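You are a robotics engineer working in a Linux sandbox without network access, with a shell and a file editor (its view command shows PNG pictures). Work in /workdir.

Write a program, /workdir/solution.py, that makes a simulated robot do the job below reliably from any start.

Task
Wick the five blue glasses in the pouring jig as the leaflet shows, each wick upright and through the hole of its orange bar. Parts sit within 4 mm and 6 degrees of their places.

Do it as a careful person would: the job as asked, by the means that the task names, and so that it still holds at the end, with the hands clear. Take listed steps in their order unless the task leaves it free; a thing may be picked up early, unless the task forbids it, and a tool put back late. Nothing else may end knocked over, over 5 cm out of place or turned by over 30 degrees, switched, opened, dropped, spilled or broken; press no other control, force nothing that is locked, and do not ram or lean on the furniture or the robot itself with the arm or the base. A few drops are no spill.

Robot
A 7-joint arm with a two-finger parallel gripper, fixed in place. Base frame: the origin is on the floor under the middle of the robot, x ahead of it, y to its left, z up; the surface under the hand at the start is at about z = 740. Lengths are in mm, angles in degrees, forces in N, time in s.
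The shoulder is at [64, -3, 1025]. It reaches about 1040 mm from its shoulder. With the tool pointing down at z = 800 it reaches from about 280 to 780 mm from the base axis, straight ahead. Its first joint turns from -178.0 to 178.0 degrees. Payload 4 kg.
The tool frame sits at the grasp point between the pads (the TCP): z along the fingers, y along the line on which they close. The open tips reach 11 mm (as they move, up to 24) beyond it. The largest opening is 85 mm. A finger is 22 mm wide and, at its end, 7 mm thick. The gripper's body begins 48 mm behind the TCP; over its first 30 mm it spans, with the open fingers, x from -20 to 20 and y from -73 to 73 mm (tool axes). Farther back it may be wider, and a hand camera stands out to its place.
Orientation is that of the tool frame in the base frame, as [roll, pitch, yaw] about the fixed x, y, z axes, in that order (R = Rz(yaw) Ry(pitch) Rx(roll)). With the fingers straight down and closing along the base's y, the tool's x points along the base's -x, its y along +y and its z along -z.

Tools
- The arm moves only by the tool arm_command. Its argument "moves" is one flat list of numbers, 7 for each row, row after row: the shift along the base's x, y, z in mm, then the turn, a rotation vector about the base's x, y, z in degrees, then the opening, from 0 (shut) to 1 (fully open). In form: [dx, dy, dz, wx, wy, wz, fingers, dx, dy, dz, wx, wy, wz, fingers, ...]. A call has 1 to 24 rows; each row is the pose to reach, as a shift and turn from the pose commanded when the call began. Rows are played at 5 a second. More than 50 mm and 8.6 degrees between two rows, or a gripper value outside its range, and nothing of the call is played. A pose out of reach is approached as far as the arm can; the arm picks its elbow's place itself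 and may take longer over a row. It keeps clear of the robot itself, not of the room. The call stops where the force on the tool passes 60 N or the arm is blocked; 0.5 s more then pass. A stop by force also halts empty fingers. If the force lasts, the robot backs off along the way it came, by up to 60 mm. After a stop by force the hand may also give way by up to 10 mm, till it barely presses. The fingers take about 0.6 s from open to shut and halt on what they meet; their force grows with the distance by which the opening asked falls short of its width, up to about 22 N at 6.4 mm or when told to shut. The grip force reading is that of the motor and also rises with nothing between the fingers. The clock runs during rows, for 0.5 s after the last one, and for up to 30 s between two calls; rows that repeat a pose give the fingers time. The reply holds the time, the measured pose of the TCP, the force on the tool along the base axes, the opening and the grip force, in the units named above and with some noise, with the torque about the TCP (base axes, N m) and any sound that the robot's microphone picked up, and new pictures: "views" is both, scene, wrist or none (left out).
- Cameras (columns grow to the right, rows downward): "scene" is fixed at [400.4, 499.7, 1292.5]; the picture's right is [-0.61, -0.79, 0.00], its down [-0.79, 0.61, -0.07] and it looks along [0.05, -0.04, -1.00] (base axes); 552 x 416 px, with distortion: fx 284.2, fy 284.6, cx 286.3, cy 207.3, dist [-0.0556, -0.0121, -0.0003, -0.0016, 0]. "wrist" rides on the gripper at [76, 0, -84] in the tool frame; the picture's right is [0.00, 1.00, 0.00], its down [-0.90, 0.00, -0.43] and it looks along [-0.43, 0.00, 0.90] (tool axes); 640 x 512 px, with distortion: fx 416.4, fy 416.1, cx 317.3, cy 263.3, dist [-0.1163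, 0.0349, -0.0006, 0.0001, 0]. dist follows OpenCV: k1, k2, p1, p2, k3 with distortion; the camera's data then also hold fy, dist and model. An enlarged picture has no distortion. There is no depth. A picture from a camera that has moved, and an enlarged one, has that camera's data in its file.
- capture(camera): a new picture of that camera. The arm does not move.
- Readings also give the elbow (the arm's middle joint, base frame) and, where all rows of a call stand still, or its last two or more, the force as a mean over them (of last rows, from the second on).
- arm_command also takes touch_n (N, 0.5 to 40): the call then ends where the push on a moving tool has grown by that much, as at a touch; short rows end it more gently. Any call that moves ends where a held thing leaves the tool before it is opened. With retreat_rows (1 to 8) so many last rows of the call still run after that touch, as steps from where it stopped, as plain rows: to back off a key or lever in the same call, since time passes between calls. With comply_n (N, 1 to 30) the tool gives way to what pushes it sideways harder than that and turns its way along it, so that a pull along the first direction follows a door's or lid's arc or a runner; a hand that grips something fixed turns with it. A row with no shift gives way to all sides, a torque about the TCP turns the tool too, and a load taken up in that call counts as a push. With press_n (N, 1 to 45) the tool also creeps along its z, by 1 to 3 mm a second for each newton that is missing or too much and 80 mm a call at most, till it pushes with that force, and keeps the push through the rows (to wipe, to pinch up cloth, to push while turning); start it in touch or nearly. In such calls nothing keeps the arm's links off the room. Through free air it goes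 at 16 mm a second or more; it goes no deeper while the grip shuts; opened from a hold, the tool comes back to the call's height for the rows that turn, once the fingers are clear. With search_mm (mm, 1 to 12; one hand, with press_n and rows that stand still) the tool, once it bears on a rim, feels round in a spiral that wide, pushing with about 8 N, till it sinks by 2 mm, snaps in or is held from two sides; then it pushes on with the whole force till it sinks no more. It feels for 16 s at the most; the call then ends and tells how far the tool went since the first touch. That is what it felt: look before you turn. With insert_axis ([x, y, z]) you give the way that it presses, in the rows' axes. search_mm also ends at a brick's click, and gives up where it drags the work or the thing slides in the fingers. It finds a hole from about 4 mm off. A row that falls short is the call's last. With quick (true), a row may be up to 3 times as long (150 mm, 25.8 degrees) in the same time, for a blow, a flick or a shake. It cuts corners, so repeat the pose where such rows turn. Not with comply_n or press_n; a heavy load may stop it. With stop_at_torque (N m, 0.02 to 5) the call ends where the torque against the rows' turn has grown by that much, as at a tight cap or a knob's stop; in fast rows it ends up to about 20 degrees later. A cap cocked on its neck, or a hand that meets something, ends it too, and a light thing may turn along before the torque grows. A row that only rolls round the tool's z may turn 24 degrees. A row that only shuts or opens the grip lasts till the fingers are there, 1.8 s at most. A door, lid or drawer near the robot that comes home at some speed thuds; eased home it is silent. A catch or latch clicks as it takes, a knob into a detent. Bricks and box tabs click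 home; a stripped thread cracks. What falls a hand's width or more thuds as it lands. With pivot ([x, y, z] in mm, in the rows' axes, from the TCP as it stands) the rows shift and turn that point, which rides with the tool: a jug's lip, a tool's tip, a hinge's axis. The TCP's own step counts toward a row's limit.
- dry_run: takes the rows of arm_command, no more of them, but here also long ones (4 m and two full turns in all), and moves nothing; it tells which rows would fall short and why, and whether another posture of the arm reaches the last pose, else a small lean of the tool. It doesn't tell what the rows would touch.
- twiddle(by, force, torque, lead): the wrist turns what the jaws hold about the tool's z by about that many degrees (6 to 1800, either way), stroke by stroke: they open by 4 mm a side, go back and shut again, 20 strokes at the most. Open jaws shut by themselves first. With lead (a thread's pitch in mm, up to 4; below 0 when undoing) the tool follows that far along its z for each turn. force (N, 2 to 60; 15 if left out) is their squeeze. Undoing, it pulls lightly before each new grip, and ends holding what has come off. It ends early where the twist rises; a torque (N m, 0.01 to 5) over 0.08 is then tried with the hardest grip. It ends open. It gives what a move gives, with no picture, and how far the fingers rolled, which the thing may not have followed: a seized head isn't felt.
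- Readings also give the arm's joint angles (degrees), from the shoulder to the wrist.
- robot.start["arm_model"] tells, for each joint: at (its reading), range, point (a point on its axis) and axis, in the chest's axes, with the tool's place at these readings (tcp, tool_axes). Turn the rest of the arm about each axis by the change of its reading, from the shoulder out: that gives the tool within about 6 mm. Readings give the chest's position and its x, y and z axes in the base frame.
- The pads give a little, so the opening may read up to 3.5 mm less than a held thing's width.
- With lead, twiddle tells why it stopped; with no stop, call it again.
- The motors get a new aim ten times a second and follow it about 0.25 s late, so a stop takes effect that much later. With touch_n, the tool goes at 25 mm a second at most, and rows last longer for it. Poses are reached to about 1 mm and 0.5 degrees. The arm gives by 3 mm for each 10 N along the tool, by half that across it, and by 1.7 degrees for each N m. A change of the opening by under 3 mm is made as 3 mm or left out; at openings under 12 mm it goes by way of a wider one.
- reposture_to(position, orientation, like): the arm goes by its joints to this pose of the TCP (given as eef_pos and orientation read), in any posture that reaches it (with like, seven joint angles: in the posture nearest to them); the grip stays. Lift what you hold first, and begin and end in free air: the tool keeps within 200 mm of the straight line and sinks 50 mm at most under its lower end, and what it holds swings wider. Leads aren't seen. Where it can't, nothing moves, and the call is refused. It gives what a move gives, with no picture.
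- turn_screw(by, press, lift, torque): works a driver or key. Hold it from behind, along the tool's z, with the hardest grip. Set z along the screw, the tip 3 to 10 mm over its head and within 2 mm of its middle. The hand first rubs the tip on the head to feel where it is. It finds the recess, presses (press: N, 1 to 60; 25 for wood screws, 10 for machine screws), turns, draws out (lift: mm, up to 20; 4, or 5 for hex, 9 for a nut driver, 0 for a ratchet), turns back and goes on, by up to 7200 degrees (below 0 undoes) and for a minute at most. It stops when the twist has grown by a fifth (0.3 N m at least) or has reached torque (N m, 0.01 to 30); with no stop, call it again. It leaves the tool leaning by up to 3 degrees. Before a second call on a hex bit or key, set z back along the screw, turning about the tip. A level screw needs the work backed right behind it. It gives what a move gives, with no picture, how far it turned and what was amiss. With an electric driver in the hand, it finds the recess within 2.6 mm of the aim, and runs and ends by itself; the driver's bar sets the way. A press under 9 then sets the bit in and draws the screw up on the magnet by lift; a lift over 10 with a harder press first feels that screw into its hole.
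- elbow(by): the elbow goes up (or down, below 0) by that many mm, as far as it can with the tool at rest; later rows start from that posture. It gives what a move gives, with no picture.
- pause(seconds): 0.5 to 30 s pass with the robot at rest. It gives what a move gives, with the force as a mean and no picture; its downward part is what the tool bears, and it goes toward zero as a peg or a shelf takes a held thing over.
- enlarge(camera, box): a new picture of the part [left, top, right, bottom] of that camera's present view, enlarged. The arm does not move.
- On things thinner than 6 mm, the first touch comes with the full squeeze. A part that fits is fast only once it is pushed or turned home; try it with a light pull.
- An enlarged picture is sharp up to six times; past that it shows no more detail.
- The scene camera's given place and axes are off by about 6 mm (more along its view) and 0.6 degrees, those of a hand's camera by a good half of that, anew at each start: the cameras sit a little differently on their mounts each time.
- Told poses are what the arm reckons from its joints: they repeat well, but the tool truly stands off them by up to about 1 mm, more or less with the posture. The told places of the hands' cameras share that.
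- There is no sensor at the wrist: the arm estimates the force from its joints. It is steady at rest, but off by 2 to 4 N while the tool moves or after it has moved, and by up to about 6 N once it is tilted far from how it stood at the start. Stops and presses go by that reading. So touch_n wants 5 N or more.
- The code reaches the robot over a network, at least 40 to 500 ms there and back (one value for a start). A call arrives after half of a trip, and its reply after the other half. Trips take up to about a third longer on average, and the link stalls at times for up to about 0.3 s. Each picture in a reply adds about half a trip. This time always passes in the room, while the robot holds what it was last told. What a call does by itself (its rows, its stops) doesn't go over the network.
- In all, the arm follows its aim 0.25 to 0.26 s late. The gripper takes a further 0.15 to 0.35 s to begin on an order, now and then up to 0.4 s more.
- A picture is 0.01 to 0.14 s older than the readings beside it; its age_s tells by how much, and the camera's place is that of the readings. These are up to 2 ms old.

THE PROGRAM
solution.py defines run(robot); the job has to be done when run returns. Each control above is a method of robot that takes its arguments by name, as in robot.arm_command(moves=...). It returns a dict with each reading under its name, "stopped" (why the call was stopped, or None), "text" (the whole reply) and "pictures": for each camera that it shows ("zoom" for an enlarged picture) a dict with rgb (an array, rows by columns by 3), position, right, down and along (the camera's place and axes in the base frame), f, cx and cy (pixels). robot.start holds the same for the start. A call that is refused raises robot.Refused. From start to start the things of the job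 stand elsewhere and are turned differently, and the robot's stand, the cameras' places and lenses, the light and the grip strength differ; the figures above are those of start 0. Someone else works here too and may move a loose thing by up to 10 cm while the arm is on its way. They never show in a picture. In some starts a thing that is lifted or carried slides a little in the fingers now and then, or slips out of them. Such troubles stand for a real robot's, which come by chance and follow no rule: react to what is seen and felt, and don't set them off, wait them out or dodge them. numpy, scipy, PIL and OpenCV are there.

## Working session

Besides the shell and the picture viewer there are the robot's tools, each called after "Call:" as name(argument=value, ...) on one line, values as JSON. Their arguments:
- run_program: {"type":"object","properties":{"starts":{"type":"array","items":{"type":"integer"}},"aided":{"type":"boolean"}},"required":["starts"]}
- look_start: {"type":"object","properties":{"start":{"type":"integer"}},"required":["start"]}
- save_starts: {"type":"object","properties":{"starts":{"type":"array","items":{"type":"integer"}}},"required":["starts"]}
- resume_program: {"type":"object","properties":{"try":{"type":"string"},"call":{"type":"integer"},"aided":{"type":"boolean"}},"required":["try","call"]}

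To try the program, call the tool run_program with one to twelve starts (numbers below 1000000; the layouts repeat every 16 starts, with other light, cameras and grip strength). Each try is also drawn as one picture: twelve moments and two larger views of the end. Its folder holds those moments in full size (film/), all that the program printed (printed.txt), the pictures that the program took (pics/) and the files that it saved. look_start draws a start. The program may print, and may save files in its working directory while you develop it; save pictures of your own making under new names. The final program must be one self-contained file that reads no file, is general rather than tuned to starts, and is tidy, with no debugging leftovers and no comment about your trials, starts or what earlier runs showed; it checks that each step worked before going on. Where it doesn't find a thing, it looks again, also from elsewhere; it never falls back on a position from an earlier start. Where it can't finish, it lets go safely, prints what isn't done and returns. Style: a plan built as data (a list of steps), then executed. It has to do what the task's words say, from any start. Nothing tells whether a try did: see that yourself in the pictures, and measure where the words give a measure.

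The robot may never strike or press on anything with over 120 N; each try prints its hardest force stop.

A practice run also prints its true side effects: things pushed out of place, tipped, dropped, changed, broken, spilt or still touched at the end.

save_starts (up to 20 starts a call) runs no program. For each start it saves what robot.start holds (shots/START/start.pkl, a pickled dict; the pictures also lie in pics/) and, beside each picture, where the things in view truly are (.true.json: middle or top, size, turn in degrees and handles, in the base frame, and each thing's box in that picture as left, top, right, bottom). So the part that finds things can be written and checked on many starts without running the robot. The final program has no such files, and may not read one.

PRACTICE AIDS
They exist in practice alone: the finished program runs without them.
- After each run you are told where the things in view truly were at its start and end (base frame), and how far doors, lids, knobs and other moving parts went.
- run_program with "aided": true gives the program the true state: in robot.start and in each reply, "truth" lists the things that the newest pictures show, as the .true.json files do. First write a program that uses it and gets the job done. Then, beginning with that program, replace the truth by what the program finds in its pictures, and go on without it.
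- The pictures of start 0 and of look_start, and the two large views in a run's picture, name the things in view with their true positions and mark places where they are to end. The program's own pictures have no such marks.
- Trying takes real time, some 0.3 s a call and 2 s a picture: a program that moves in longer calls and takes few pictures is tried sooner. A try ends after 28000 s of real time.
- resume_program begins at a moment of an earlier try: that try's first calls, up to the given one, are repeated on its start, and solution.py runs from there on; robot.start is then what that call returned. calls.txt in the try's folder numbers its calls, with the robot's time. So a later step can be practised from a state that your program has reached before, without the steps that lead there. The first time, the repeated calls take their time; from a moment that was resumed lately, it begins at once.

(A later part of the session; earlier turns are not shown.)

Call:
run_program(starts=[0], aided=true)

```text
start 0: the program ran to its end; ended at 12 s after 12 calls; force stops 0; side effects: none; picture: runs/003_start0/film.png
truly, at the start (base frame, mm): blue flower glass middle [264.0, 460.0, 770.0], turned -159.0 degrees; long wick middle [623.0, 86.0, 794.0], turned -45.0 degrees; centring bar middle [329.0, 612.0, 747.0], turned 145.0 degrees; blue flower glass middle [146.0, 546.0, 770.0], turned -148.0 degrees; long wick middle [653.0, 116.0, 794.0], turned -45.0 degrees; centring bar middle [284.0, 366.0, 747.0], turned 162.0 degrees; blue flower glass middle [224.0, 705.0, 770.0], turned -52.0 degrees; long wick middle [682.0, 145.0, 794.0], turned -45.0 degrees; centring bar middle [526.0, 166.0, 747.0], turned 113.0 degrees; blue flower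 glass middle [219.0, 592.0, 770.0], turned 70.0 degrees; long wick middle [712.0, 175.0, 794.0], turned -45.0 degrees; centring bar middle [461.0, 320.0, 747.0], turned 29.0 degrees; blue flower glass middle [369.0, 716.0, 770.0], turned 21.0 degrees; long wick middle [742.0, 205.0, 794.0], turned -45.0 degrees; centring bar middle [744.0, 89.0, 747.0], turned 85.0 degrees; wicking leaflet middle [597.0, 468.0, 883.0], turned -51.0 degrees
truly, at the end (base frame, mm): blue flower glass middle [264.0, 460.0, 770.0], turned -159.0 degrees; long wick middle [623.0, 86.0, 794.0], turned -45.0 degrees; centring bar middle [329.0, 612.0, 747.0], turned 145.0 degrees; blue flower glass middle [146.0, 546.0, 770.0], turned -148.0 degrees; long wick middle [653.0, 116.0, 794.0], turned -45.0 degrees; centring bar middle [284.0, 366.0, 747.0], turned 162.0 degrees; blue flower glass middle [224.0, 705.0, 770.0], turned -52.0 degrees; long wick middle [682.0, 145.0, 794.0], turned -45.0 degrees; centring bar middle [526.0, 166.0, 747.0], turned 113.0 degrees; blue flower glass middle [219.0, 592.0, 770.0], turned 70.0 degrees; long wick middle [712.0, 175.0, 794.0], turned -45.0 degrees; centring bar middle [461.0, 320.0, 747.0], turned 29.0 degrees; blue flower glass middle [369.0, 716.0, 770.0], turned 21.0 degrees; long wick middle [742.0, 205.0, 794.0], turned -45.0 degrees; centring bar middle [744.0, 89.0, 747.0], turned 85.0 degrees; wicking leaflet middle [597.0, 468.0, 883.0], turned -51.0 degrees
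t the shoulder); short by 135.0 mm and 8.0 degrees; no clear posture reaches the last pose from here; it does with the tool turned by [0.0, -30.0, 0.0] degrees about the base axes)', 'truth': [{'name': 'blue flower glass', 'centre': [264.0, 460.0, 770.0], 'size': [52.0, 49.0, 60.0], 'yaw': -159.0, 'tilt': 0, 'foot_top_z': [740.0, 800.0]}, {'name': 'long wick', 'centre': [623.0, 86.0, 794.0], 'size': [20.0, 20.0, 100.0], 'yaw': -45.0, 'tilt': 0, 'foot_top_z': [744.0, 844.0]}, {'name': 'centring bar', 'centre': [329.0, 612.0, 747.0], 'size': [24.0, 76.0, 15.0], 'yaw': 145.0, 'tilt': 0, 'foot_top_z': [740.0, 755.0]}, {'name': 'blue flower glass', 'centre': [146.0, 546.0, 770.0], 'size': [52.0, 49.0, 60.0], 'yaw': -148.0, 'tilt': 0, 'foot_top_z': [740.0, 800.0]}, {'name': 'long wick', 'centre': [653.0, 116.0, 794.0], 'size': [20.0, 20.0, 100.0], 'yaw': -45.0, 'tilt': 0, 'foot_top_z': [744.0, 844.0]}, {'name': 'centring bar', 'centre': [284.0, 366.0, 747.0], 'size': [24.0, 76.0, 15.0], 'yaw': 162.0, 'tilt': 0, 'foot_top_z': [740.0, 755.0]}, {'name': 'blue flower glass', 'centre': [224.0, 705.0, 770.0], 'size': [52.0, 49.0, 60.0], 'yaw': -52.0, 'tilt': 0, 'foot_top_z': [740.0, 800.0]}, {'name': 'long wick', 'centre': [682.0, 145.0, 794.0], 'size': [20.0, 20.0, 100.0], 'yaw': -45.0, 'tilt': 0, 'foot_top_z': [744.0, 844.0]}, {'name': 'centring bar', 'centre': [526.0, 166.0, 747.0], 'size': [24.0, 76.0, 15.0], 'yaw': 113.0, 'tilt': 0, 'foot_top_z': [740.0, 755.0]}, {'name': 'blue flower glass', 'centre': [219.0, 592.0, 770.0], 'size': [52.0, 49.0, 60.0], 'yaw': 70.0, 'tilt': 0, 'foot_top_z': [740.0, 800.0]}, {'name': 'long wick', 'centre': [712.0, 175.0, 794.0], 'size': [20.0, 20.0, 100.0], 'yaw': -45.0, 'tilt': 0, 'foot_top_z': [744.0, 844.0]}, {'name': 'centring bar', 'centre':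 [461.0, 320.0, 747.0], 'size': [24.0, 76.0, 15.0], 'yaw': 29.0, 'tilt': 0, 'foot_top_z': [740.0, 755.0]}, {'name': 'blue flower glass', 'centre': [369.0, 716.0, 770.0], 'size': [52.0, 49.0, 60.0], 'yaw': 21.0, 'tilt': 0, 'foot_top_z': [740.0, 800.0]}, {'name': 'long wick', 'centre': [742.0, 205.0, 794.0], 'size': [20.0, 20.0, 100.0], 'yaw': -45.0, 'tilt': 0, 'foot_top_z': [744.0, 844.0]}, {'name': 'centring bar', 'centre': [744.0, 89.0, 747.0], 'size': [24.0, 76.0, 15.0], 'yaw': 85.0, 'tilt': 0, 'foot_top_z': [740.0, 755.0]}, {'name': 'wicking leaflet', 'centre': [597.0, 468.0, 883.0], 'size': [420.0, 145.0, 287.0], 'yaw': -51.0, 'tilt': 0, 'foot_top_z': [740.0, 1027.0]}], 'pictures': {}}
```

```bash
cd /workdir/runs/003_start0; ls . pics; cut -c1-600 printed.txt; cat calls.txt | cut -c1-200
```

```text
.:
calls.txt
film
film.png
pics
printed.txt
solution.py

pics:
000_scene.json
000_scene.png
000_wrist.json
000_wrist.png
001_wrist.json
001_wrist.png
002_zoom.json
002_zoom.png
003_zoom.json
003_zoom.png
004_zoom.json
004_zoom.png
005_zoom.json
005_zoom.png
006_zoom.json
006_zoom.png
007_scene.json
007_scene.png
007_wrist.json
007_wrist.png
008_scene.json
008_scene.png
008_wrist.json
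008_wrist.png
009_zoom.json
009_zoom.png
010_scene.json
010_scene.png
010_wrist.json
010_wrist.png
011_zoom.json
011_zoom.png
t: 2.0
eef_pos: [340.5, 260.0, 1033.3]
orientation: [179.9, 35.1, -141.1]
wrist_force: [0.1, 1.2, 1.0]
ft_torque: [-0.27, 0.22, -0.09]
width: 85.1
gripper_force: 0.0
joint angles: [48.0, -9.5, 1.9, 128.7, 9.8, 26.2, 165.5]
elbow: [18.0, -55.0, 1440.1]
joints allow a turn about the tool's z of: [290.0, -70.0]
chest position: [0.1, 0.0, 1024.8]
chest axes: [[1.0, 0.0, 0.0], [0.0, 1.0, 0.0], [0.0, 0.0, 1.0]]
1.38 times; it has an f, cx and cy of its own (512, 640, 3) {'position': array([ 255.2,  190. , 1056.3]), 'right': array([-0.6286,  0.7777,  0.0014]), 'down': array([0.3819, 0.307 , 0.8717]), 'along': array([ 0.6776,  0.5486, -0.4899]), 'f': 573.4, 'cx': 315.8, 'cy': 236.5, 'age_s': 0.016}
2.78 times; it has an f, cx and cy of its own (512, 640, 3) {'position': array([ 255.3,  190. , 1056.5]), 'right': array([-0.6279,  0.7783,  0.0015]), 'down': array([0.3823, 0.3066, 0.8717]), 'along': array([ 0.678 ,  0.5479, -0.49  ]), 'f': 1155.8, 'cx': 632.4, 'cy': 475.3, 'age_s': 0.026}
2.77 times; it has an f, cx and cy of its own (512, 640, 3) {'position': array([ 255.1,  190.2, 1056.4]), 'right': array([-0.6277,  0.7784,  0.0014]), 'down': array([0.3829, 0.3072, 0.8712]), 'along': array([ 0.6778,  0.5474, -0.4909]), 'f': 1153.1, 'cx': -7.6, 'cy': 475.0, 'age_s': 0.037}
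2.74 times; it has an f, cx and cy of its own (512, 640, 3) {'position': array([ 255.1,  190.3, 1056.4]), 'right': array([-0.6276,  0.7785,  0.0014]), 'down': array([0.3831, 0.3073, 0.871 ]), 'along': array([ 0.6778,  0.5472, -0.4911]), 'f': 1141.4, 'cx': 630.5, 'cy': -35.0, 'age_s': 0.037}
2.74 times; it has an f, cx and cy of its own (512, 640, 3) {'position': array([ 255.1,  190.4, 1056.4]), 'right': array([-0.6275,  0.7786,  0.0014]), 'down': array([0.3832, 0.3074, 0.871 ]), 'along': array([ 0.6777,  0.5471, -0.4912]), 'f': 1140.3, 'cx': -6.1, 'cy': -35.0, 'age_s': 0.047}
t: 4.7
eef_pos: [470.3, 359.8, 899.0]
orientation: [179.9, 0.1, -135.0]
wrist_force: [-0.8, -0.8, 0.8]
ft_torque: [0.14, -0.06, -0.04]
width: 85.1
gripper_force: 0.0
joint angles: [28.4, 41.4, -23.1, 77.3, 16.6, 64.4, 171.6]
elbow: [306.0, 125.9, 1341.9]
joints allow a turn about the tool's z of: [360.0, -30.0]
chest position: [0.1, 0.0, 1024.8]
chest axes: [[1.0, 0.0, 0.0], [0.0, 1.0, 0.0], [0.0, 0.0, 1.0]]
t: 7.6
eef_pos: [619.8, 91.6, 929.7]
orientation: [-179.9, 0.0, -135.1]
wrist_force: [0.8, -0.1, 0.1]
ft_torque: [-0.08, 0.08, -0.06]
width: 85.1
gripper_force: 0.0
joint angles: [-20.2, 68.9, -91.8, 68.2, 71.0, 99.3, 175.0]
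elbow: [422.2, -146.1, 1182.1]
joints allow a turn about the tool's z of: [360.0, 0.0]
chest position: [0.1, 0.0, 1024.8]
chest axes: [[1.0, 0.0, 0.0], [0.0, 1.0, 0.0], [0.0, 0.0, 1.0]]
t: 11.5
eef_pos: [264.7, 459.3, 900.1]
orientation: [-179.9, -0.1, -135.1]
wrist_force: [0.3, 0.2, 0.2]
ft_torque: [-0.08, 0.09, 0.02]
width: 85.1
gripper_force: 0.2
joint angles: [29.2, 62.7, -83.8, 85.9, 62.2, 86.5, 112.2]
elbow: [389.0, 170.9, 1224.0]
joints allow a turn about the tool's z of: [360.0, -70.0]
chest position: [0.1, 0.0, 1024.8]
chest axes: [[1.0, 0.0, 0.0], [0.0, 1.0, 0.0], [0.0, 0.0, 1.0]]
{'stopped': None, 'text': 'would fall short: row 1 (row 1: joint 4, 7 at its end (1 is at the shoulder); short by 135.0 mm and 8.0 degrees; no clear posture reaches the last pose from here; it does with the tool turned by [0.0, -30.0, 0.0] degrees about the base axes)', 'would fall short': 'row 1 (row 1: joint 4, 7 at its end (1 is at the shoulder); short by 135.0 mm and 8.0 degrees; no clear posture reaches the last pose from here; it does with the tool turned by [0.0, -30.0, 0.0] degrees about the base axes)', 'truth': [{'name': 'blue flower glass', 'centre': [264.0, 460.0, 770.0], 'size': [
1 2.0 s arm_command
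2 2.1 s enlarge
3 2.2 s enlarge
4 2.3 s enlarge
5 2.4 s enlarge
6 2.5 s enlarge
7 4.7 s arm_command
8 7.6 s arm_command
9 7.7 s enlarge
10 11.5 s arm_command
11 11.6 s enlarge
12 11.7 s dry_run
```

```bash
cd /workdir; python3 -c "
import cv2,numpy as np
r=lambda n:cv2.imread(f'runs/003_start0/pics/{n:03d}_zoom.png')
im=np.vstack([np.hstack([r(3),r(4)]),np.hstack([r(5),r(6)])])
cv2.imwrite('pics/leaf.png',im[::-1,::-1])
cv2.imwrite('pics/leaf1.png',cv2.imread('runs/003_start0/pics/001_wrist.png')[::-1,::-1])
"
```

```text
(no output)
```

View /workdir/pics/leaf.png

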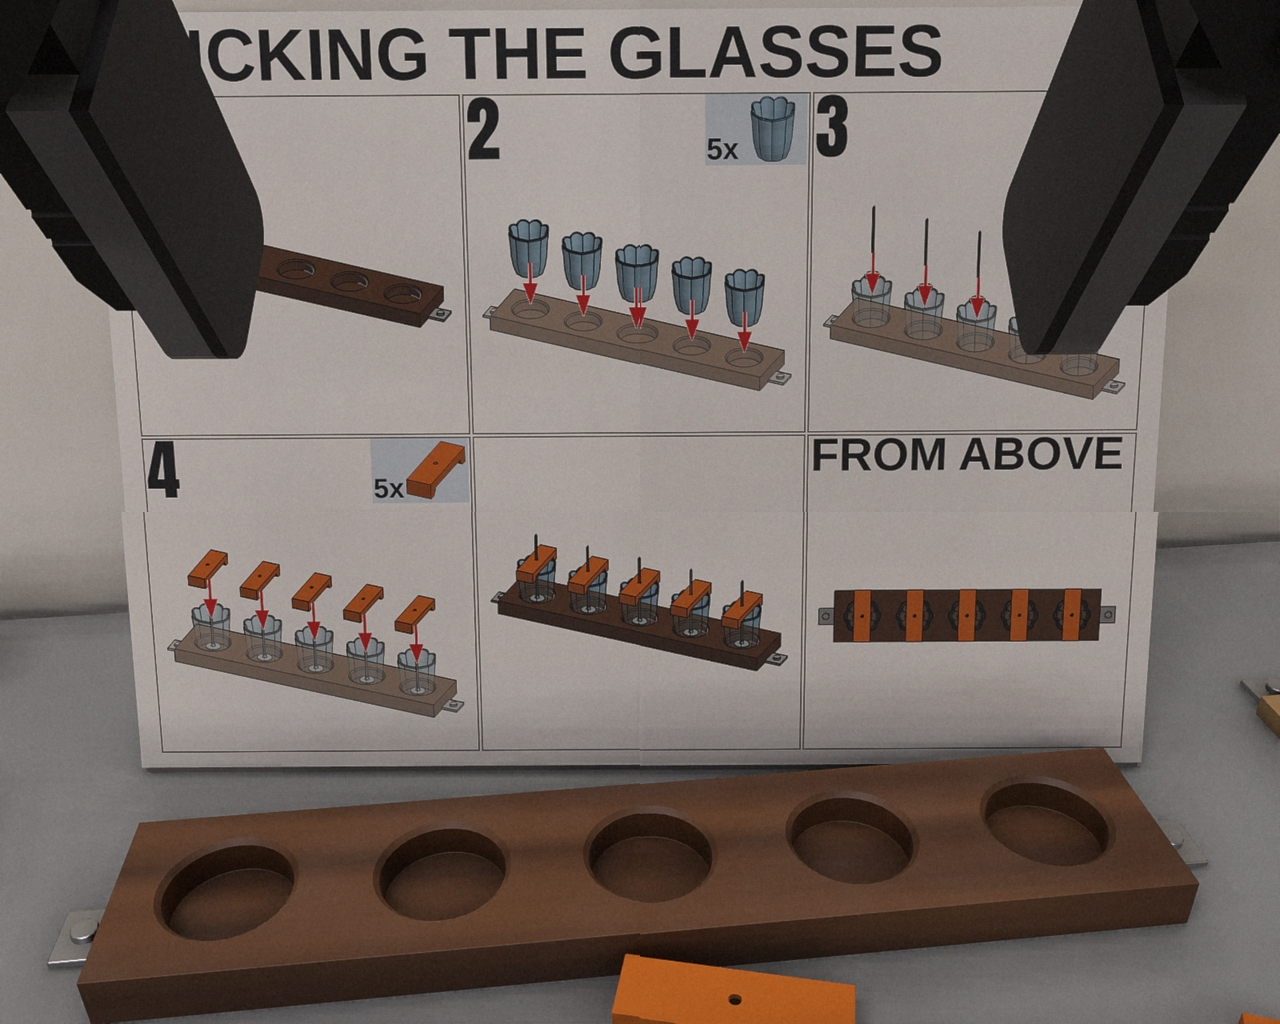

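View /workdir/pics/leaf1.png

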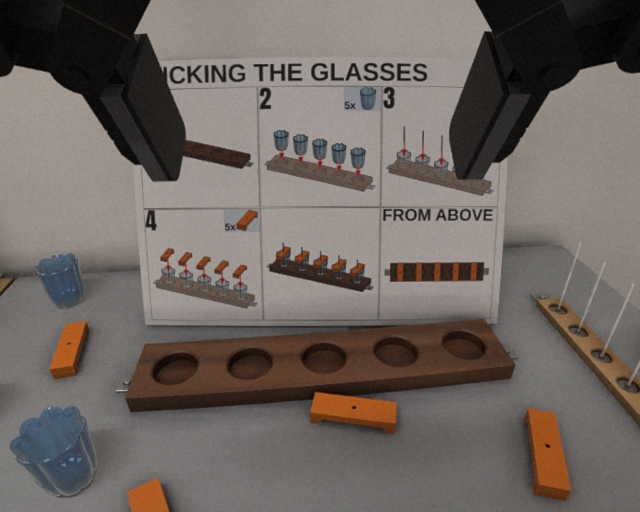

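```bash
cd /workdir; python3 -c "
import cv2,numpy as np
r=lambda n:cv2.imread(f'runs/003_start0/pics/{n}.png')[::-1,::-1]
im=np.vstack([np.hstack([r('007_wrist'),r('008_wrist')]),np.hstack([r('009_zoom'),r('011_zoom')])])
cv2.imwrite('pics/a.png',im)
"
```

```text
(no output)
```

View /workdir/pics/a.png

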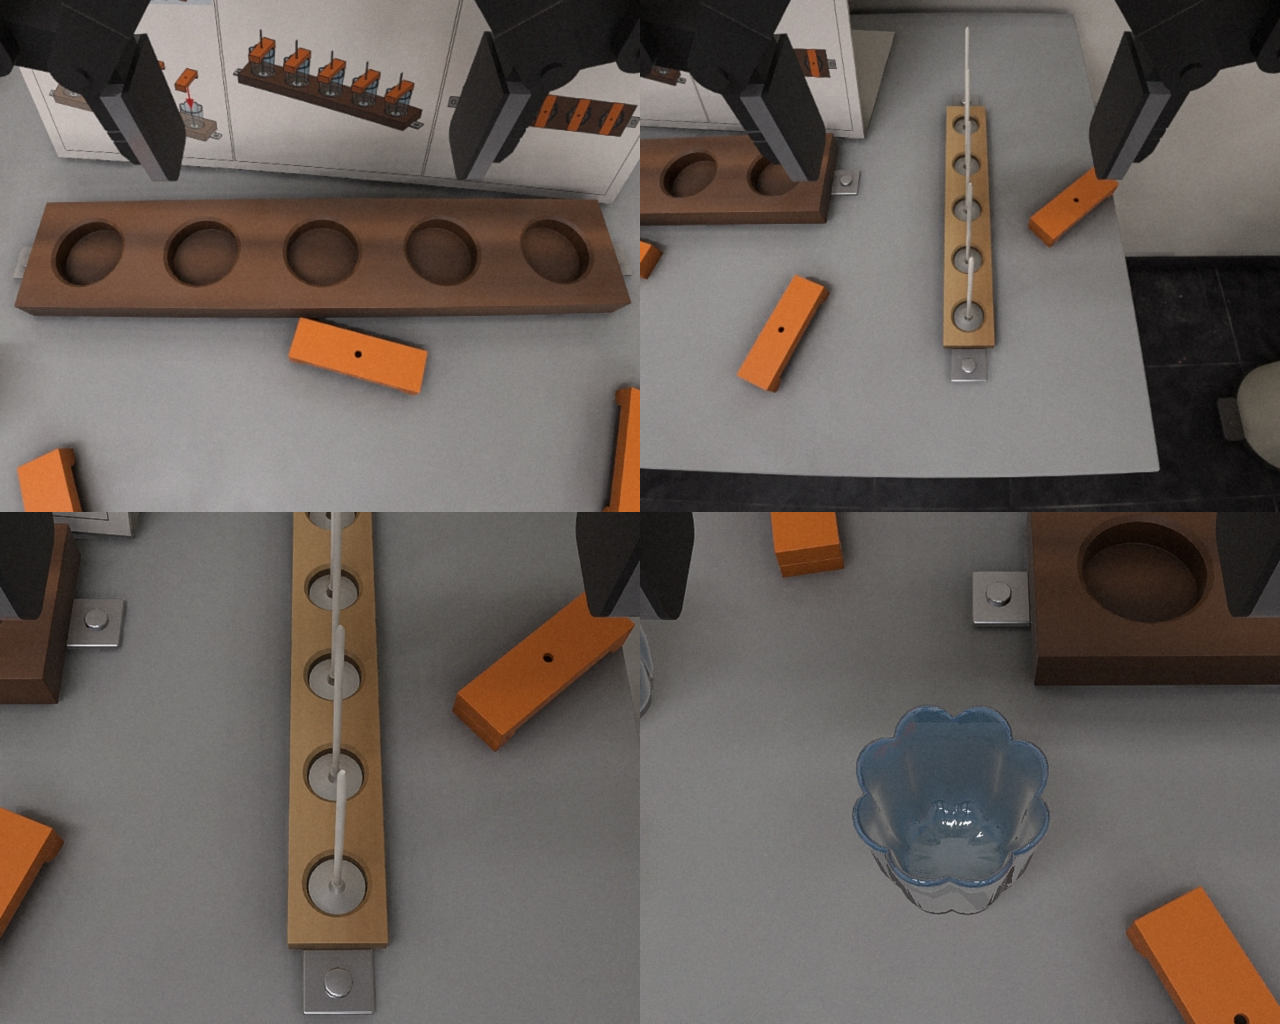

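View /workdir/runs/003_start0/film.png

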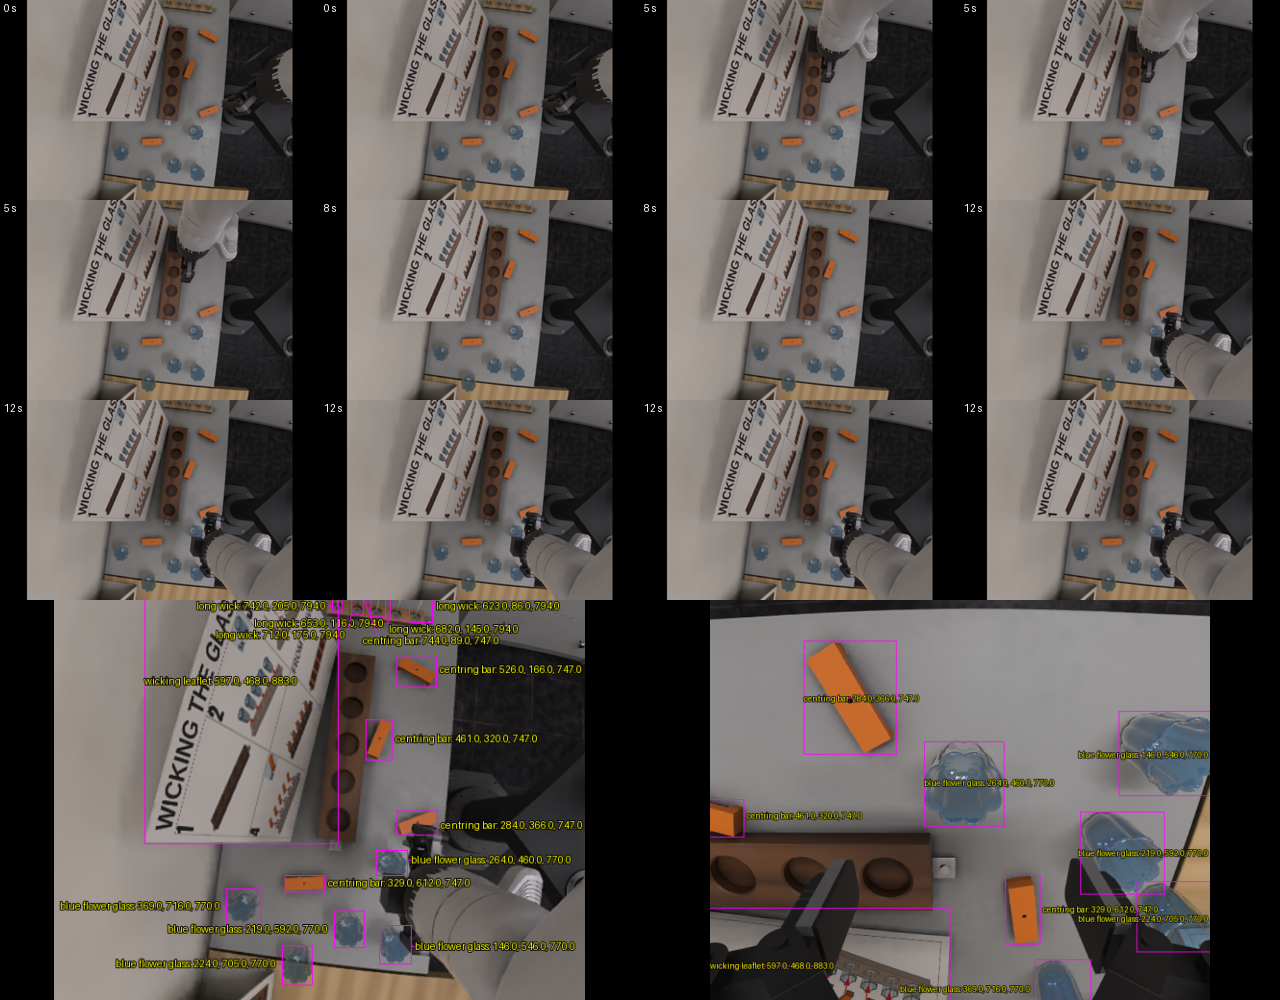

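```bash
cd /workdir; cat > base.py <<'E'
import numpy as np, cv2, pickle
from scipy.spatial.transform import Rotation as Rot
def rpy(o): return Rot.from_euler('xyz',o,degrees=True).as_matrix()
def Rz(a): return Rot.from_euler('z',a,degrees=True).as_matrix()
def Ry(a): return Rot.from_euler('y',a,degrees=True).as_matrix()
def Rx(a): return Rot.from_euler('x',a,degrees=True).as_matrix()
DOWN=np.diag([1.,-1,-1])
def tool(head,lean=0): return Rz(head)@Ry(-lean)@DOWN
CAM=np.array([76,0,-84.])
LOG=[]
def keep(tag,r):
    LOG.append((tag,r)); return r
def dump(): pickle.dump(LOG,open('log.pkl','wb'))
class Arm:
    def __init__(s,robot):
        s.r=robot; s.last=robot.start
        s.p=np.array(robot.start['eef_pos'],float); s.R=rpy(robot.start['orientation']); s.g=min(1,robot.start['width']/85)
        s.h=np.degrees(np.arctan2(s.R[1,0],s.R[0,0]))%360; s.l=0
    def go(s,p=None,h=None,l=None,g=None,step=45,ang=8,hold=0,**kw):
        p=s.p if p is None else np.array(p,float); h=s.h if h is None else h; l=s.l if l is None else l; g=s.g if g is None else g
        n=int(max(1,np.ceil(np.linalg.norm(p-s.p)/step),np.ceil(np.hypot(h-s.h,l-s.l)/ang)))
        way=[(s.p+(p-s.p)*k/n,s.h+(h-s.h)*k/n,s.l+(l-s.l)*k/n) for k in range(1,n+1)]
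        way+=[way[-1]]*hold
        while way:
            part,way=way[:20],way[20:]
            rows=[list(q-s.p)+list(Rot.from_matrix(tool(a,b)@s.R.T).as_rotvec(degrees=True))+[g] for q,a,b in part]
            k=kw if not way else {a:b for a,b in kw.items() if a!='views'}
            r=s.r.arm_command(moves=[float(x) for row in rows for x in row],**k)
            s.last=r; s.g=g
            if r['stopped']:
                s.p=np.array(r['eef_pos'],float); print('STOP',r['stopped'],r['eef_pos'],r['wrist_force']); return r
            s.p,s.h,s.l=part[-1]; s.R=tool(s.h,s.l)
        return r
    def cam(s,c,h,l,**kw):
        return s.go(np.array(c,float)-tool(h,l)@CAM,h,l,**kw)
def brief(r): return {k:r.get(k) for k in('t','eef_pos','orientation','wrist_force','width','gripper_force','joint angles','stopped')}
E
cat > exp2.py <<'E'
def run(robot):
    a=Arm(robot); keep('start',robot.start)
    U=np.array([1,-1,0])/2**.5; V=np.array([1,1,0])/2**.5
    P=lambda u,v,z:U*u+V*v+[0,0,z]
    def shot(tag,c,h,l,zoom=None):
        r=keep(tag,a.cam(c,h,l,hold=4,views='wrist')); print(tag,brief(r))
        if zoom: keep(tag+'z',robot.enlarge(camera='wrist',box=zoom))
    a.go(a.p+[0,0,60])
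    shot('s0',P(100,550,1170),45,25)
    shot('s1',P(-170,550,1170),45,25)
    shot('s2',P(370,550,1170),45,25)
    shot('j0',P(100,560,1030),45,25)
    shot('j1',P(100,600,950),45,25,[213,170,427,342])
    shot('j2',P(175,500,950),45,40,[160,128,480,384])
    shot('j3',P(25,500,950),45,40,[160,128,480,384])
    shot('b0',[526,166,950],23,25,[213,170,427,342])
    shot('b1',P(255,400,900),45,55,[213,170,427,342])
    shot('b2',P(200,420,1000),0,35)
    shot('w0',P(380,585,1010),45,25,[160,128,480,384])
    shot('w1',P(280,560,1000),-20,45,[160,128,480,384])
    a.go(a.p+[0,0,60])
    shot('g0',[264,460,1000],45,25,[240,192,400,320])
    shot('g1',[264,460,950],45,25,[213,170,427,342])
    shot('g2',[264,460,950],100,25,[213,170,427,342])
    shot('g3',[264,460,950],-10,25,[213,170,427,342])
    shot('g4',[284,300,900],97,65,[160,128,480,384])
    dump()
E
cat base.py exp2.py > solution.py
```

```text
(no output)
```

Call:
run_program(starts=[0])

```text
start 0: the program ran to its end; ended at 55 s after 32 calls; force stops 1, the hardest at 82 N; side effects: none; picture: runs/004_start0/film.png
truly, at the start (base frame, mm): blue flower glass middle [264.0, 460.0, 770.0], turned -159.0 degrees; long wick middle [623.0, 86.0, 794.0], turned -45.0 degrees; centring bar middle [329.0, 612.0, 747.0], turned 145.0 degrees; blue flower glass middle [146.0, 546.0, 770.0], turned -148.0 degrees; long wick middle [653.0, 116.0, 794.0], turned -45.0 degrees; centring bar middle [284.0, 366.0, 747.0], turned 162.0 degrees; blue flower glass middle [224.0, 705.0, 770.0], turned -52.0 degrees; long wick middle [682.0, 145.0, 794.0], turned -45.0 degrees; centring bar middle [526.0, 166.0, 747.0], turned 113.0 degrees; blue flower glass middle [219.0, 592.0, 770.0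], turned 70.0 degrees; long wick middle [712.0, 175.0, 794.0], turned -45.0 degrees; centring bar middle [461.0, 320.0, 747.0], turned 29.0 degrees; blue flower glass middle [369.0, 716.0, 770.0], turned 21.0 degrees; long wick middle [742.0, 205.0, 794.0], turned -45.0 degrees; centring bar middle [744.0, 89.0, 747.0], turned 85.0 degrees; wicking leaflet middle [597.0, 468.0, 883.0], turned -51.0 degrees
truly, at the end (base frame, mm): blue flower glass middle [277.0, 505.0, 770.0], turned -148.0 degrees; long wick middle [679.0, 81.0, 747.0], turned -106.0 degrees; centring bar middle [329.0, 612.0, 747.0], turned 145.0 degrees; blue flower glass middle [146.0, 546.0, 770.0], turned -148.0 degrees; long wick middle [622.0, 162.0, 747.0], turned 67.0 degrees; centring bar middle [328.0, 329.0, 747.0], turned 142.0 degrees; blue flower glass middle [224.0, 705.0, 770.0], turned -52.0 degrees; long wick middle [682.0, 145.0, 794.0], turned -45.0 degrees; centring bar middle [526.0, 166.0, 747.0], turned 113.0 degrees; blue flower glass middle [219.0, 592.0, 770.0], turned 70.0 degrees; long wick middle [712.0, 175.0, 794.0], turned -45.0 degrees; centring bar middle [461.0, 320.0, 747.0], turned 29.0 degrees; blue flower glass middle [369.0, 716.0, 770.0], turned 21.0 degrees; long wick middle [742.0, 205.0, 794.0], turned -45.0 degrees; centring bar middle [744.0, 89.0, 747.0], turned 85.0 degrees; wicking leaflet middle [597.0, 468.0, 883.0], turned -51.0 degrees
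7], 'stopped': None}
b1 {'t': 28.9, 'eef_pos': [481.2, 120.5, 789.9], 'orientation': [-179.9, -54.8, 45.1], 'wrist_force': [-0.6, 0.8, 1.2], 'width': 85.1, 'gripper_force': 0.0, 'joint angles': [-54.1, 78.8, -58.2, 141.3, -3.2, -37.3, 88.0], 'stopped': None}
b2 {'t': 29.9, 'eef_pos': [476.0, 123.2, 798.6], 'orientation': [-179.6, -53.2, 40.9], 'wrist_force': [-1.2, 0.8, -0.7], 'width': 85.1, 'gripper_force': 0.1, 'joint angles': [-50.2, 76.3, -59.0, 144.7, -6.6, -45.4, 83.4], 'stopped': None}
w0 {'t': 33.5, 'eef_pos': [710.0, 89.3, 812.4], 'orientation': [-170.7, -45.2, 78.9], 'wrist_force': [-0.8, 0.9, 0.3], 'width': 85.1, 'gripper_force': 0.0, 'joint angles': [-25.0, 75.5, -43.3, 47.7, -3.7, 71.7, 92.2], 'stopped': None}
w1 {'t': 37.6, 'eef_pos': [651.3, 163.8, 797.2], 'orientation': [166.7, -60.4, 32.4], 'wrist_force': [-0.5, -0.4, -0.2], 'width': 85.1, 'gripper_force': 0.1, 'joint angles': [-23.6, 76.7, -55.1, 123.9, -11.3, -67.3, 67.4], 'stopped': None}
g0 {'t': 42.0, 'eef_pos': [291.9, 404.0, 802.6], 'orientation': [-170.6, -45.1, 79.0], 'wrist_force': [-1.7, 0.9, 0.5], 'width': 85.1, 'gripper_force': 0.2, 'joint angles': [-2.4, 64.1, -58.9, 133.0, -21.5, -23.4, 81.0], 'stopped': None}
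g1 {'t': 44.0, 'eef_pos': [294.6, 405.1, 758.2], 'orientation': [-172.6, -45.9, 80.2], 'wrist_force': [1.2, 0.8, 13.1], 'width': 86.5, 'gripper_force': 1.1, 'joint angles': [-1.0, 72.8, -55.5, 132.8, -14.8, -30.7, 82.2], 'stopped': None}
g2 {'t': 47.0, 'eef_pos': [320.5, 395.0, 754.9], 'orientation': [-171.3, -45.6, 134.4], 'wrist_force': [-3.4, -2.1, 9.3], 'width': 84.0, 'gripper_force': 0.0, 'joint angles': [6.6, 70.1, -44.6, 88.7, -0.5, 50.3, 104.8], 'stopped': None}
g3 {'t': 51.5, 'eef_pos': [289.2, 435.0, 759.6], 'orientation': [-171.8, -46.6, 24.9], 'wrist_force': [7.2, 2.2, 14.9], 'width': 85.1, 'gripper_force': 0.4, 'joint angles': [40.9, 76.3, -59.7, 131.5, -48.9, -95.1, 29.2], 'stopped': None}
STOP stopped in row 9: the force on the tool passed its limit at 82 N (the readings are from after the stop); the commanded pose is now the measured one [304.2, 382.7, 757.2] [1.0, -3.1, 12.9]
g4 {'t': 55.0, 'eef_pos': [304.2, 382.7, 757.2], 'orientation': [173.3, -66.6, 92.3], 'wrist_force': [1.0, -3.1, 12.9], 'width': 85.6, 'gripper_force': 0.4, 'joint angles': [-16.5, 93.9, -48.5, 136.8, 26.7, -40.5, 83.0], 'stopped': 'stopped in row 9: the force on the tool passed its limit at 82 N (the readings are from after the stop); the commanded pose is now the measured one'}
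```

```bash
cd /workdir/runs/004_start0; cut -c1-260 printed.txt | head -10; python3 -c "
import pickle
L=pickle.load(open('log.pkl','rb'))
for t,r in L:
    if t in('b2',): print(r['text']); print([k for k in r])
"; ls -la log.pkl
```

```text
s0 {'t': 6.5, 'eef_pos': [436.4, 295.1, 1062.0], 'orientation': [180.0, -25.1, 45.0], 'wrist_force': [0.2, 0.4, -0.3], 'width': 85.1, 'gripper_force': 0.0, 'joint angles': [52.1, 6.7, 19.1, 102.3, -9.6, 47.0, 16.4], 'stopped': None}
s1 {'t': 9.1, 'eef_pos': [245.4, 485.4, 1061.7], 'orientation': [-179.9, -25.1, 45.0], 'wrist_force': [0.5, 0.5, -0.2], 'width': 85.1, 'gripper_force': 0.0, 'joint angles': [84.9, 13.9, 10.8, 93.1, 12.2, 51.8, -35.7], 'stopped': None}
s2 {'t': 13.0, 'eef_pos': [626.5, 103.8, 1061.4], 'orientation': [180.0, -25.1, 45.0], 'wrist_force': [-0.8, 1.1, 0.6], 'width': 85.1, 'gripper_force': 0.0, 'joint angles': [18.0, 24.2, 26.1, 80.1, -32.9, 64.2, 60.6], 'stopped': None}
j0 {'t': 15.8, 'eef_pos': [443.1, 301.5, 922.5], 'orientation': [180.0, -25.1, 45.0], 'wrist_force': [0.4, 0.4, 0.0], 'width': 85.1, 'gripper_force': 0.0, 'joint angles': [51.5, 18.9, 20.4, 116.8, -29.8, 23.3, 36.7], 'stopped': None}
j1 {'t': 17.6, 'eef_pos': [471.1, 329.7, 841.3], 'orientation': [-179.9, -25.1, 44.9], 'wrist_force': [-0.8, 0.2, 0.6], 'width': 85.1, 'gripper_force': 0.1, 'joint angles': [41.3, 31.7, 6.8, 114.6, -39.3, 11.5, 45.7], 'stopped': None}
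j2 {'t': 20.2, 'eef_pos': [474.8, 226.8, 837.0], 'orientation': [180.0, -39.8, 45.0], 'wrist_force': [0.6, 1.1, 1.0], 'width': 85.1, 'gripper_force': 0.1, 'joint angles': [-14.7, 41.5, -44.6, 134.9, -18.6, -24.7, 51.9], 'stopped': None}
j3 {'t': 22.5, 'eef_pos': [368.4, 332.6, 837.2], 'orientation': [180.0, -39.9, 45.0], 'wrist_force': [0.2, 1.0, 0.5], 'width': 85.1, 'gripper_force': 0.0, 'joint angles': [14.9, 41.3, -47.0, 140.8, -40.3, -44.8, 44.5], 'stopped': None}
b0 {'t': 25.4, 'eef_pos': [495.0, 153.3, 841.7], 'orientation': [-179.9, -24.9, 23.1], 'wrist_force': [-1.1, 0.7, 0.1], 'width': 85.1, 'gripper_force': 0.1, 'joint angles': [22.1, 26.3, 5.8, 126.5, -64.3, 5.6, 68.7], 'stopped': None}
b1 {'t': 28.9, 'eef_pos': [481.2, 120.5, 789.9], 'orientation': [-179.9, -54.8, 45.1], 'wrist_force': [-0.6, 0.8, 1.2], 'width': 85.1, 'gripper_force': 0.0, 'joint angles': [-54.1, 78.8, -58.2, 141.3, -3.2, -37.3, 88.0], 'stopped': None}
b2 {'t': 29.9, 'eef_pos': [476.0, 123.2, 798.6], 'orientation': [-179.6, -53.2, 40.9], 'wrist_force': [-1.2, 0.8, -0.7], 'width': 85.1, 'gripper_force': 0.1, 'joint angles': [-50.2, 76.3, -59.0, 144.7, -6.6, -45.4, 83.4], 'stopped': None}
t: 29.9
eef_pos: [476.0, 123.2, 798.6]
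orientation: [-179.6, -53.2, 40.9]
wrist_force: [-1.2, 0.8, -0.7]
ft_torque: [-0.15, 0.08, -0.01]
width: 85.1
gripper_force: 0.1
joint angles: [-50.2, 76.3, -59.0, 144.7, -6.6, -45.4, 83.4]
elbow: [313.9, -318.1, 1130.1]
out of reach, approached as far as the arm can: row 1 (row 1: joint 4 at its end (1 is at the shoulder); short by 7.0 mm and 3.0 degrees)
joints allow a turn about the tool's z of: [320.0, -130.0]
chest position: [0.1, 0.0, 1024.8]
chest axes: [[1.0, 0.0, 0.0], [0.0, 1.0, 0.0], [0.0, 0.0, 1.0]]
['stopped', 'text', 't', 'eef_pos', 'orientation', 'wrist_force', 'ft_torque', 'width', 'gripper_force', 'joint angles', 'elbow', 'out of reach, approached as far as the arm can', "joints allow a turn about the tool's z of", 'chest position', 'chest axes', 'pictures']
-rw-r--r-- 1 agent agent 30216813 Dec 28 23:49 log.pkl
```

```bash
cd /workdir; cat > vis.py <<'E'
import pickle,numpy as np,cv2
def load(run): return {t:r for t,r in pickle.load(open(f'runs/{run}/log.pkl','rb'))}
def pic(r): 
    p=r['pictures']; return p.get('zoom') or p.get('wrist') or p.get('scene')
def sheet(ims,name,cols=2,labels=None,scale=1):
    ims=[cv2.resize(np.ascontiguousarray(i),(int(640*scale),int(512*scale)),interpolation=cv2.INTER_AREA) for i in ims]
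    if labels:
        for i,l in zip(ims,labels): cv2.putText(i,str(l),(4,16),0,.5,(255,255,0),1)
    while len(ims)%cols: ims.append(np.zeros_like(ims[0]))
    cv2.imwrite(f'pics/{name}.png',np.vstack([np.hstack(ims[k:k+cols]) for k in range(0,len(ims),cols)])[:,:,::-1])
E
python3 -c "
from vis import *
L=load('004_start0')
T=['s0','s1','s2','j1z','j2z','b1z']
sheet([pic(L[t])['rgb'] for t in T],'a',2,T)
"
```

```text
(no output)
```

View /workdir/pics/a.png

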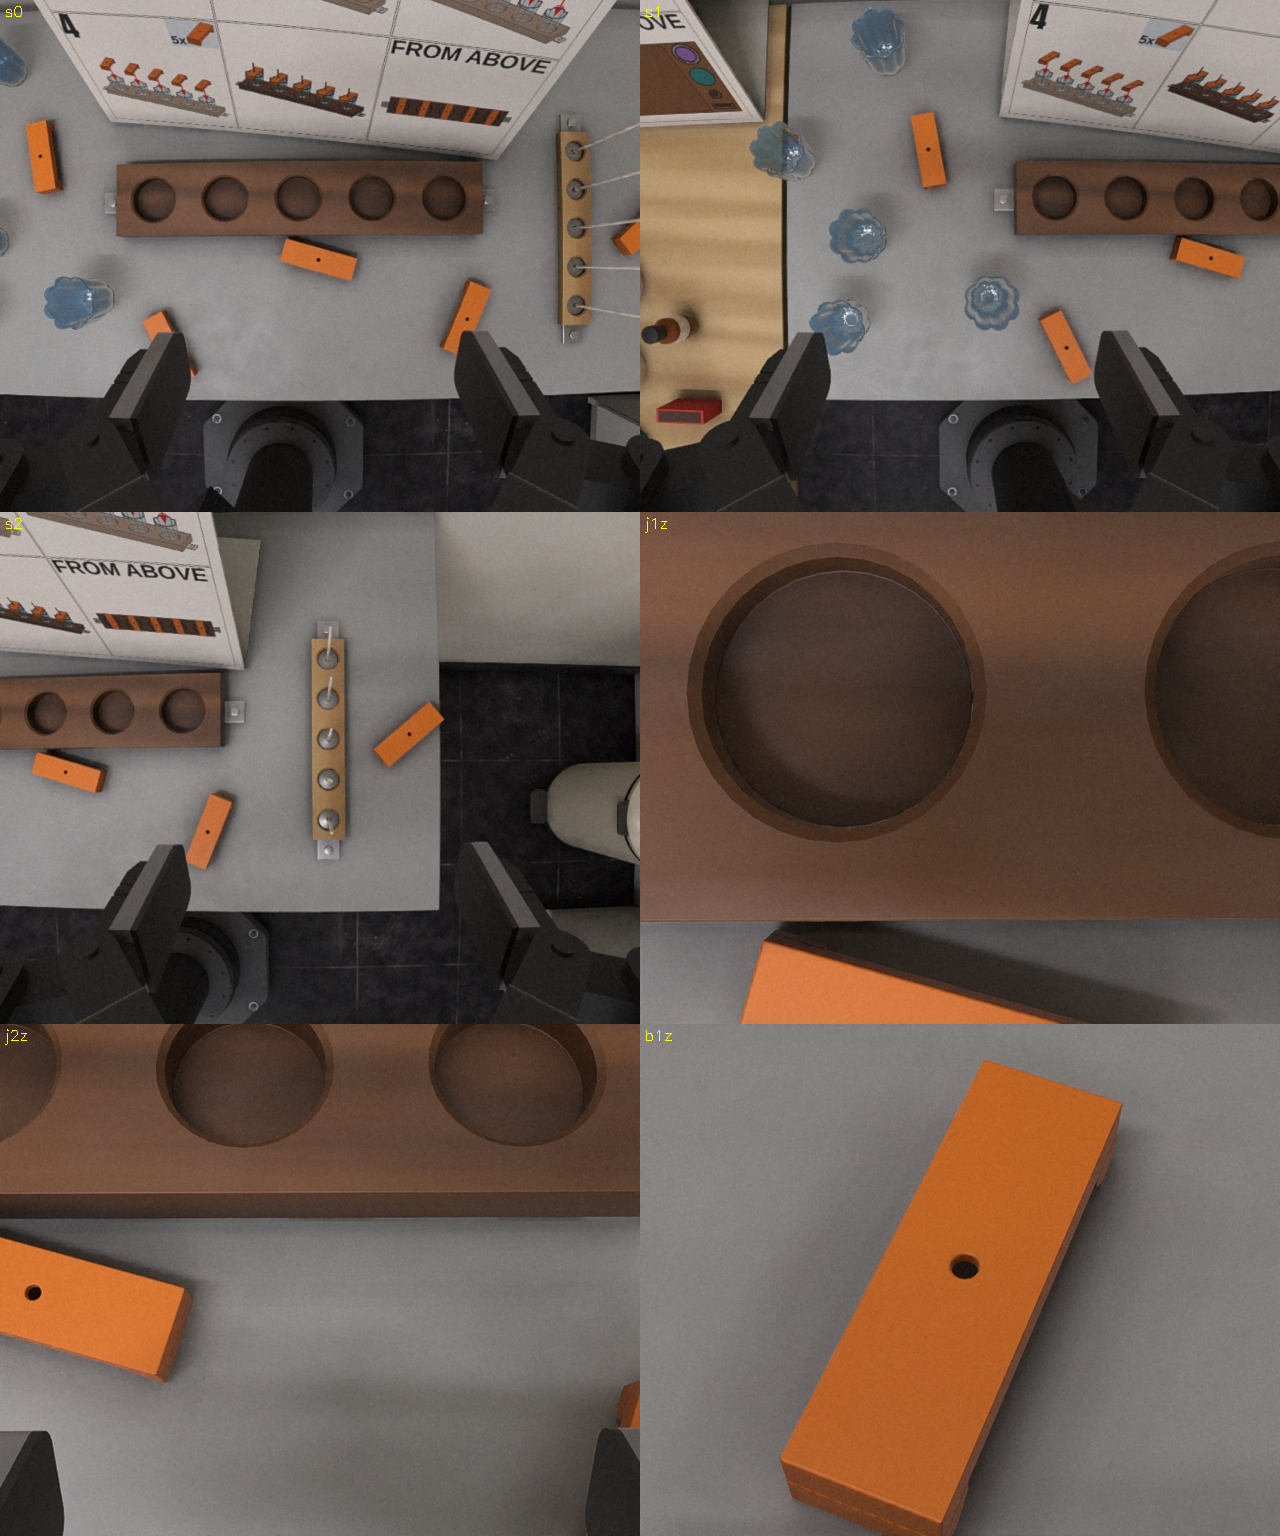

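```bash
cd /workdir; cat > cam.py <<'E'
import numpy as np, cv2
from scipy.spatial.transform import Rotation as Rot
from scipy.optimize import least_squares
class View:
    def __init__(s,pic,err=np.zeros(6)):
        s.rgb=np.asarray(pic['rgb']); s.err=err
        u,_,vt=np.linalg.svd(np.column_stack([pic['right'],pic['down'],pic['along']]))
        s.R0=u@vt; s.p0=np.array(pic['position'],float)
        s.K=np.array([[pic['f'],0,pic['cx']],[0,pic.get('fy',pic['f']),pic['cy']],[0,0,1.]])
        s.dist=np.array(pic.get('dist',np.zeros(5)),float)
    @property
    def R(s): return s.R0@Rot.from_rotvec(s.err[3:],degrees=True).as_matrix()
    @property
    def p(s): return s.p0+s.R0@s.err[:3]
    def project(s,P):
        c=(np.asarray(P,float)-s.p)@s.R
        z=np.maximum(c[...,2],1e-3); x=c[...,0]/z; y=c[...,1]/z
        k1,k2,p1,p2,k3=s.dist; r=np.minimum(x*x+y*y,2.2); f=1+r*(k1+r*(k2+r*k3))
        return np.stack([s.K[0,0]*(x*f+2*p1*x*y+p2*(r+2*x*x))+s.K[0,2],s.K[1,1]*(y*f+p1*(r+2*y*y)+2*p2*x*y)+s.K[1,2]],-1)
    def rays(s,uv):
        uv=np.asarray(uv,float)
        n=cv2.undistortPointsIter(uv.reshape(-1,1,2),s.K,s.dist,None,None,(3,30,1e-9)).reshape(uv.shape)
        return np.concatenate([n,np.ones_like(n[...,:1])],-1)@s.R.T
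    def on_plane(s,uv,z):
        d=s.rays(uv); return s.p+d*((z-s.p[2])/d[...,2])[...,None]
    def ortho(s,c,yaw,w,h,res):
        a=np.radians(yaw); ex=np.array([np.cos(a),np.sin(a),0]); ey=np.array([np.sin(a),-np.cos(a),0])
        x,y=np.meshgrid(np.arange(-w/2,w/2+1e-6,res),np.arange(-h/2,h/2+1e-6,res))
        uv=s.project(np.asarray(c,float)+x[...,None]*ex+y[...,None]*ey).astype(np.float32)
        return cv2.remap(s.rgb,uv[...,0],uv[...,1],cv2.INTER_CUBIC)
E
python3 -c "
from vis import *; from cam import *
L=load('004_start0')
V={t:View(pic(r)) for t,r in L.items() if t!='start'}
def tri(obs):
    A=np.zeros((3,3));b=np.zeros(3)
    for t,uv in obs:
        d=V[t].rays(np.array(uv,float)); d/=np.linalg.norm(d); M=np.eye(3)-np.outer(d,d); A+=M; b+=M@V[t].p
    return np.linalg.solve(A,b).round(1)
print('hole',tri([('s0',(318,260)),('s1',(570.5,258)),('s2',(65.5,260)),('j2z',(33.5,269))]))
print('seat4',tri([('s0',(443.5,197.5)),('s2',(183,198))]))
print('seat0',tri([('s0',(154,200)),('s1',(414.5,197))]))
print('corner',tri([('s0',(482,160)),('s2',(221,160))]),tri([('s0',(483,233.5)),('s2',(220,233.5))]),tri([('s0',(117,164.5)),('s1',(376,159))]))
ims=[V[t].ortho([490,361,760],-45,440,120,1/3) for t in('s0','j0','j1')]
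for im in ims:
    for x in range(0,im.shape[1],30): im[:6 if x%150!=60 else 14,x]=255
    for y in range(0,im.shape[0],30): im[y,:6]=255
cv2.imwrite('pics/a.png',np.vstack(ims)[:,:,::-1])
import json,glob
print(set((t['name'],tuple(t['foot_top_z']),tuple(t['size'])) for f in glob.glob('shots/*/pics/*.true.json') for t in json.load(open(f))['things'] if t['name'] in('centring bar','long wick','blue flower glass','wicking leaflet')))
"
```

```text
hole [461.9 318.4 741. ]
seat4 [598.4 271.5 742.3]
seat0 [385.1 483.6 743. ]
corner [654.4 270.5 745.6] [600.5 216.7 746.7] [383.7 538.7 745.4]
{('centring bar', (740.0, 758.0), (24.0, 76.0, 15.0)), ('blue flower glass', (740.0, 800.0), (52.0, 49.0, 60.0)), ('long wick', (744.0, 844.0), (20.0, 20.0, 100.0)), ('centring bar', (740.0, 755.0), (24.0, 76.0, 15.0)), ('wicking leaflet', (740.0, 1027.0), (420.0, 145.0, 287.0))}
```

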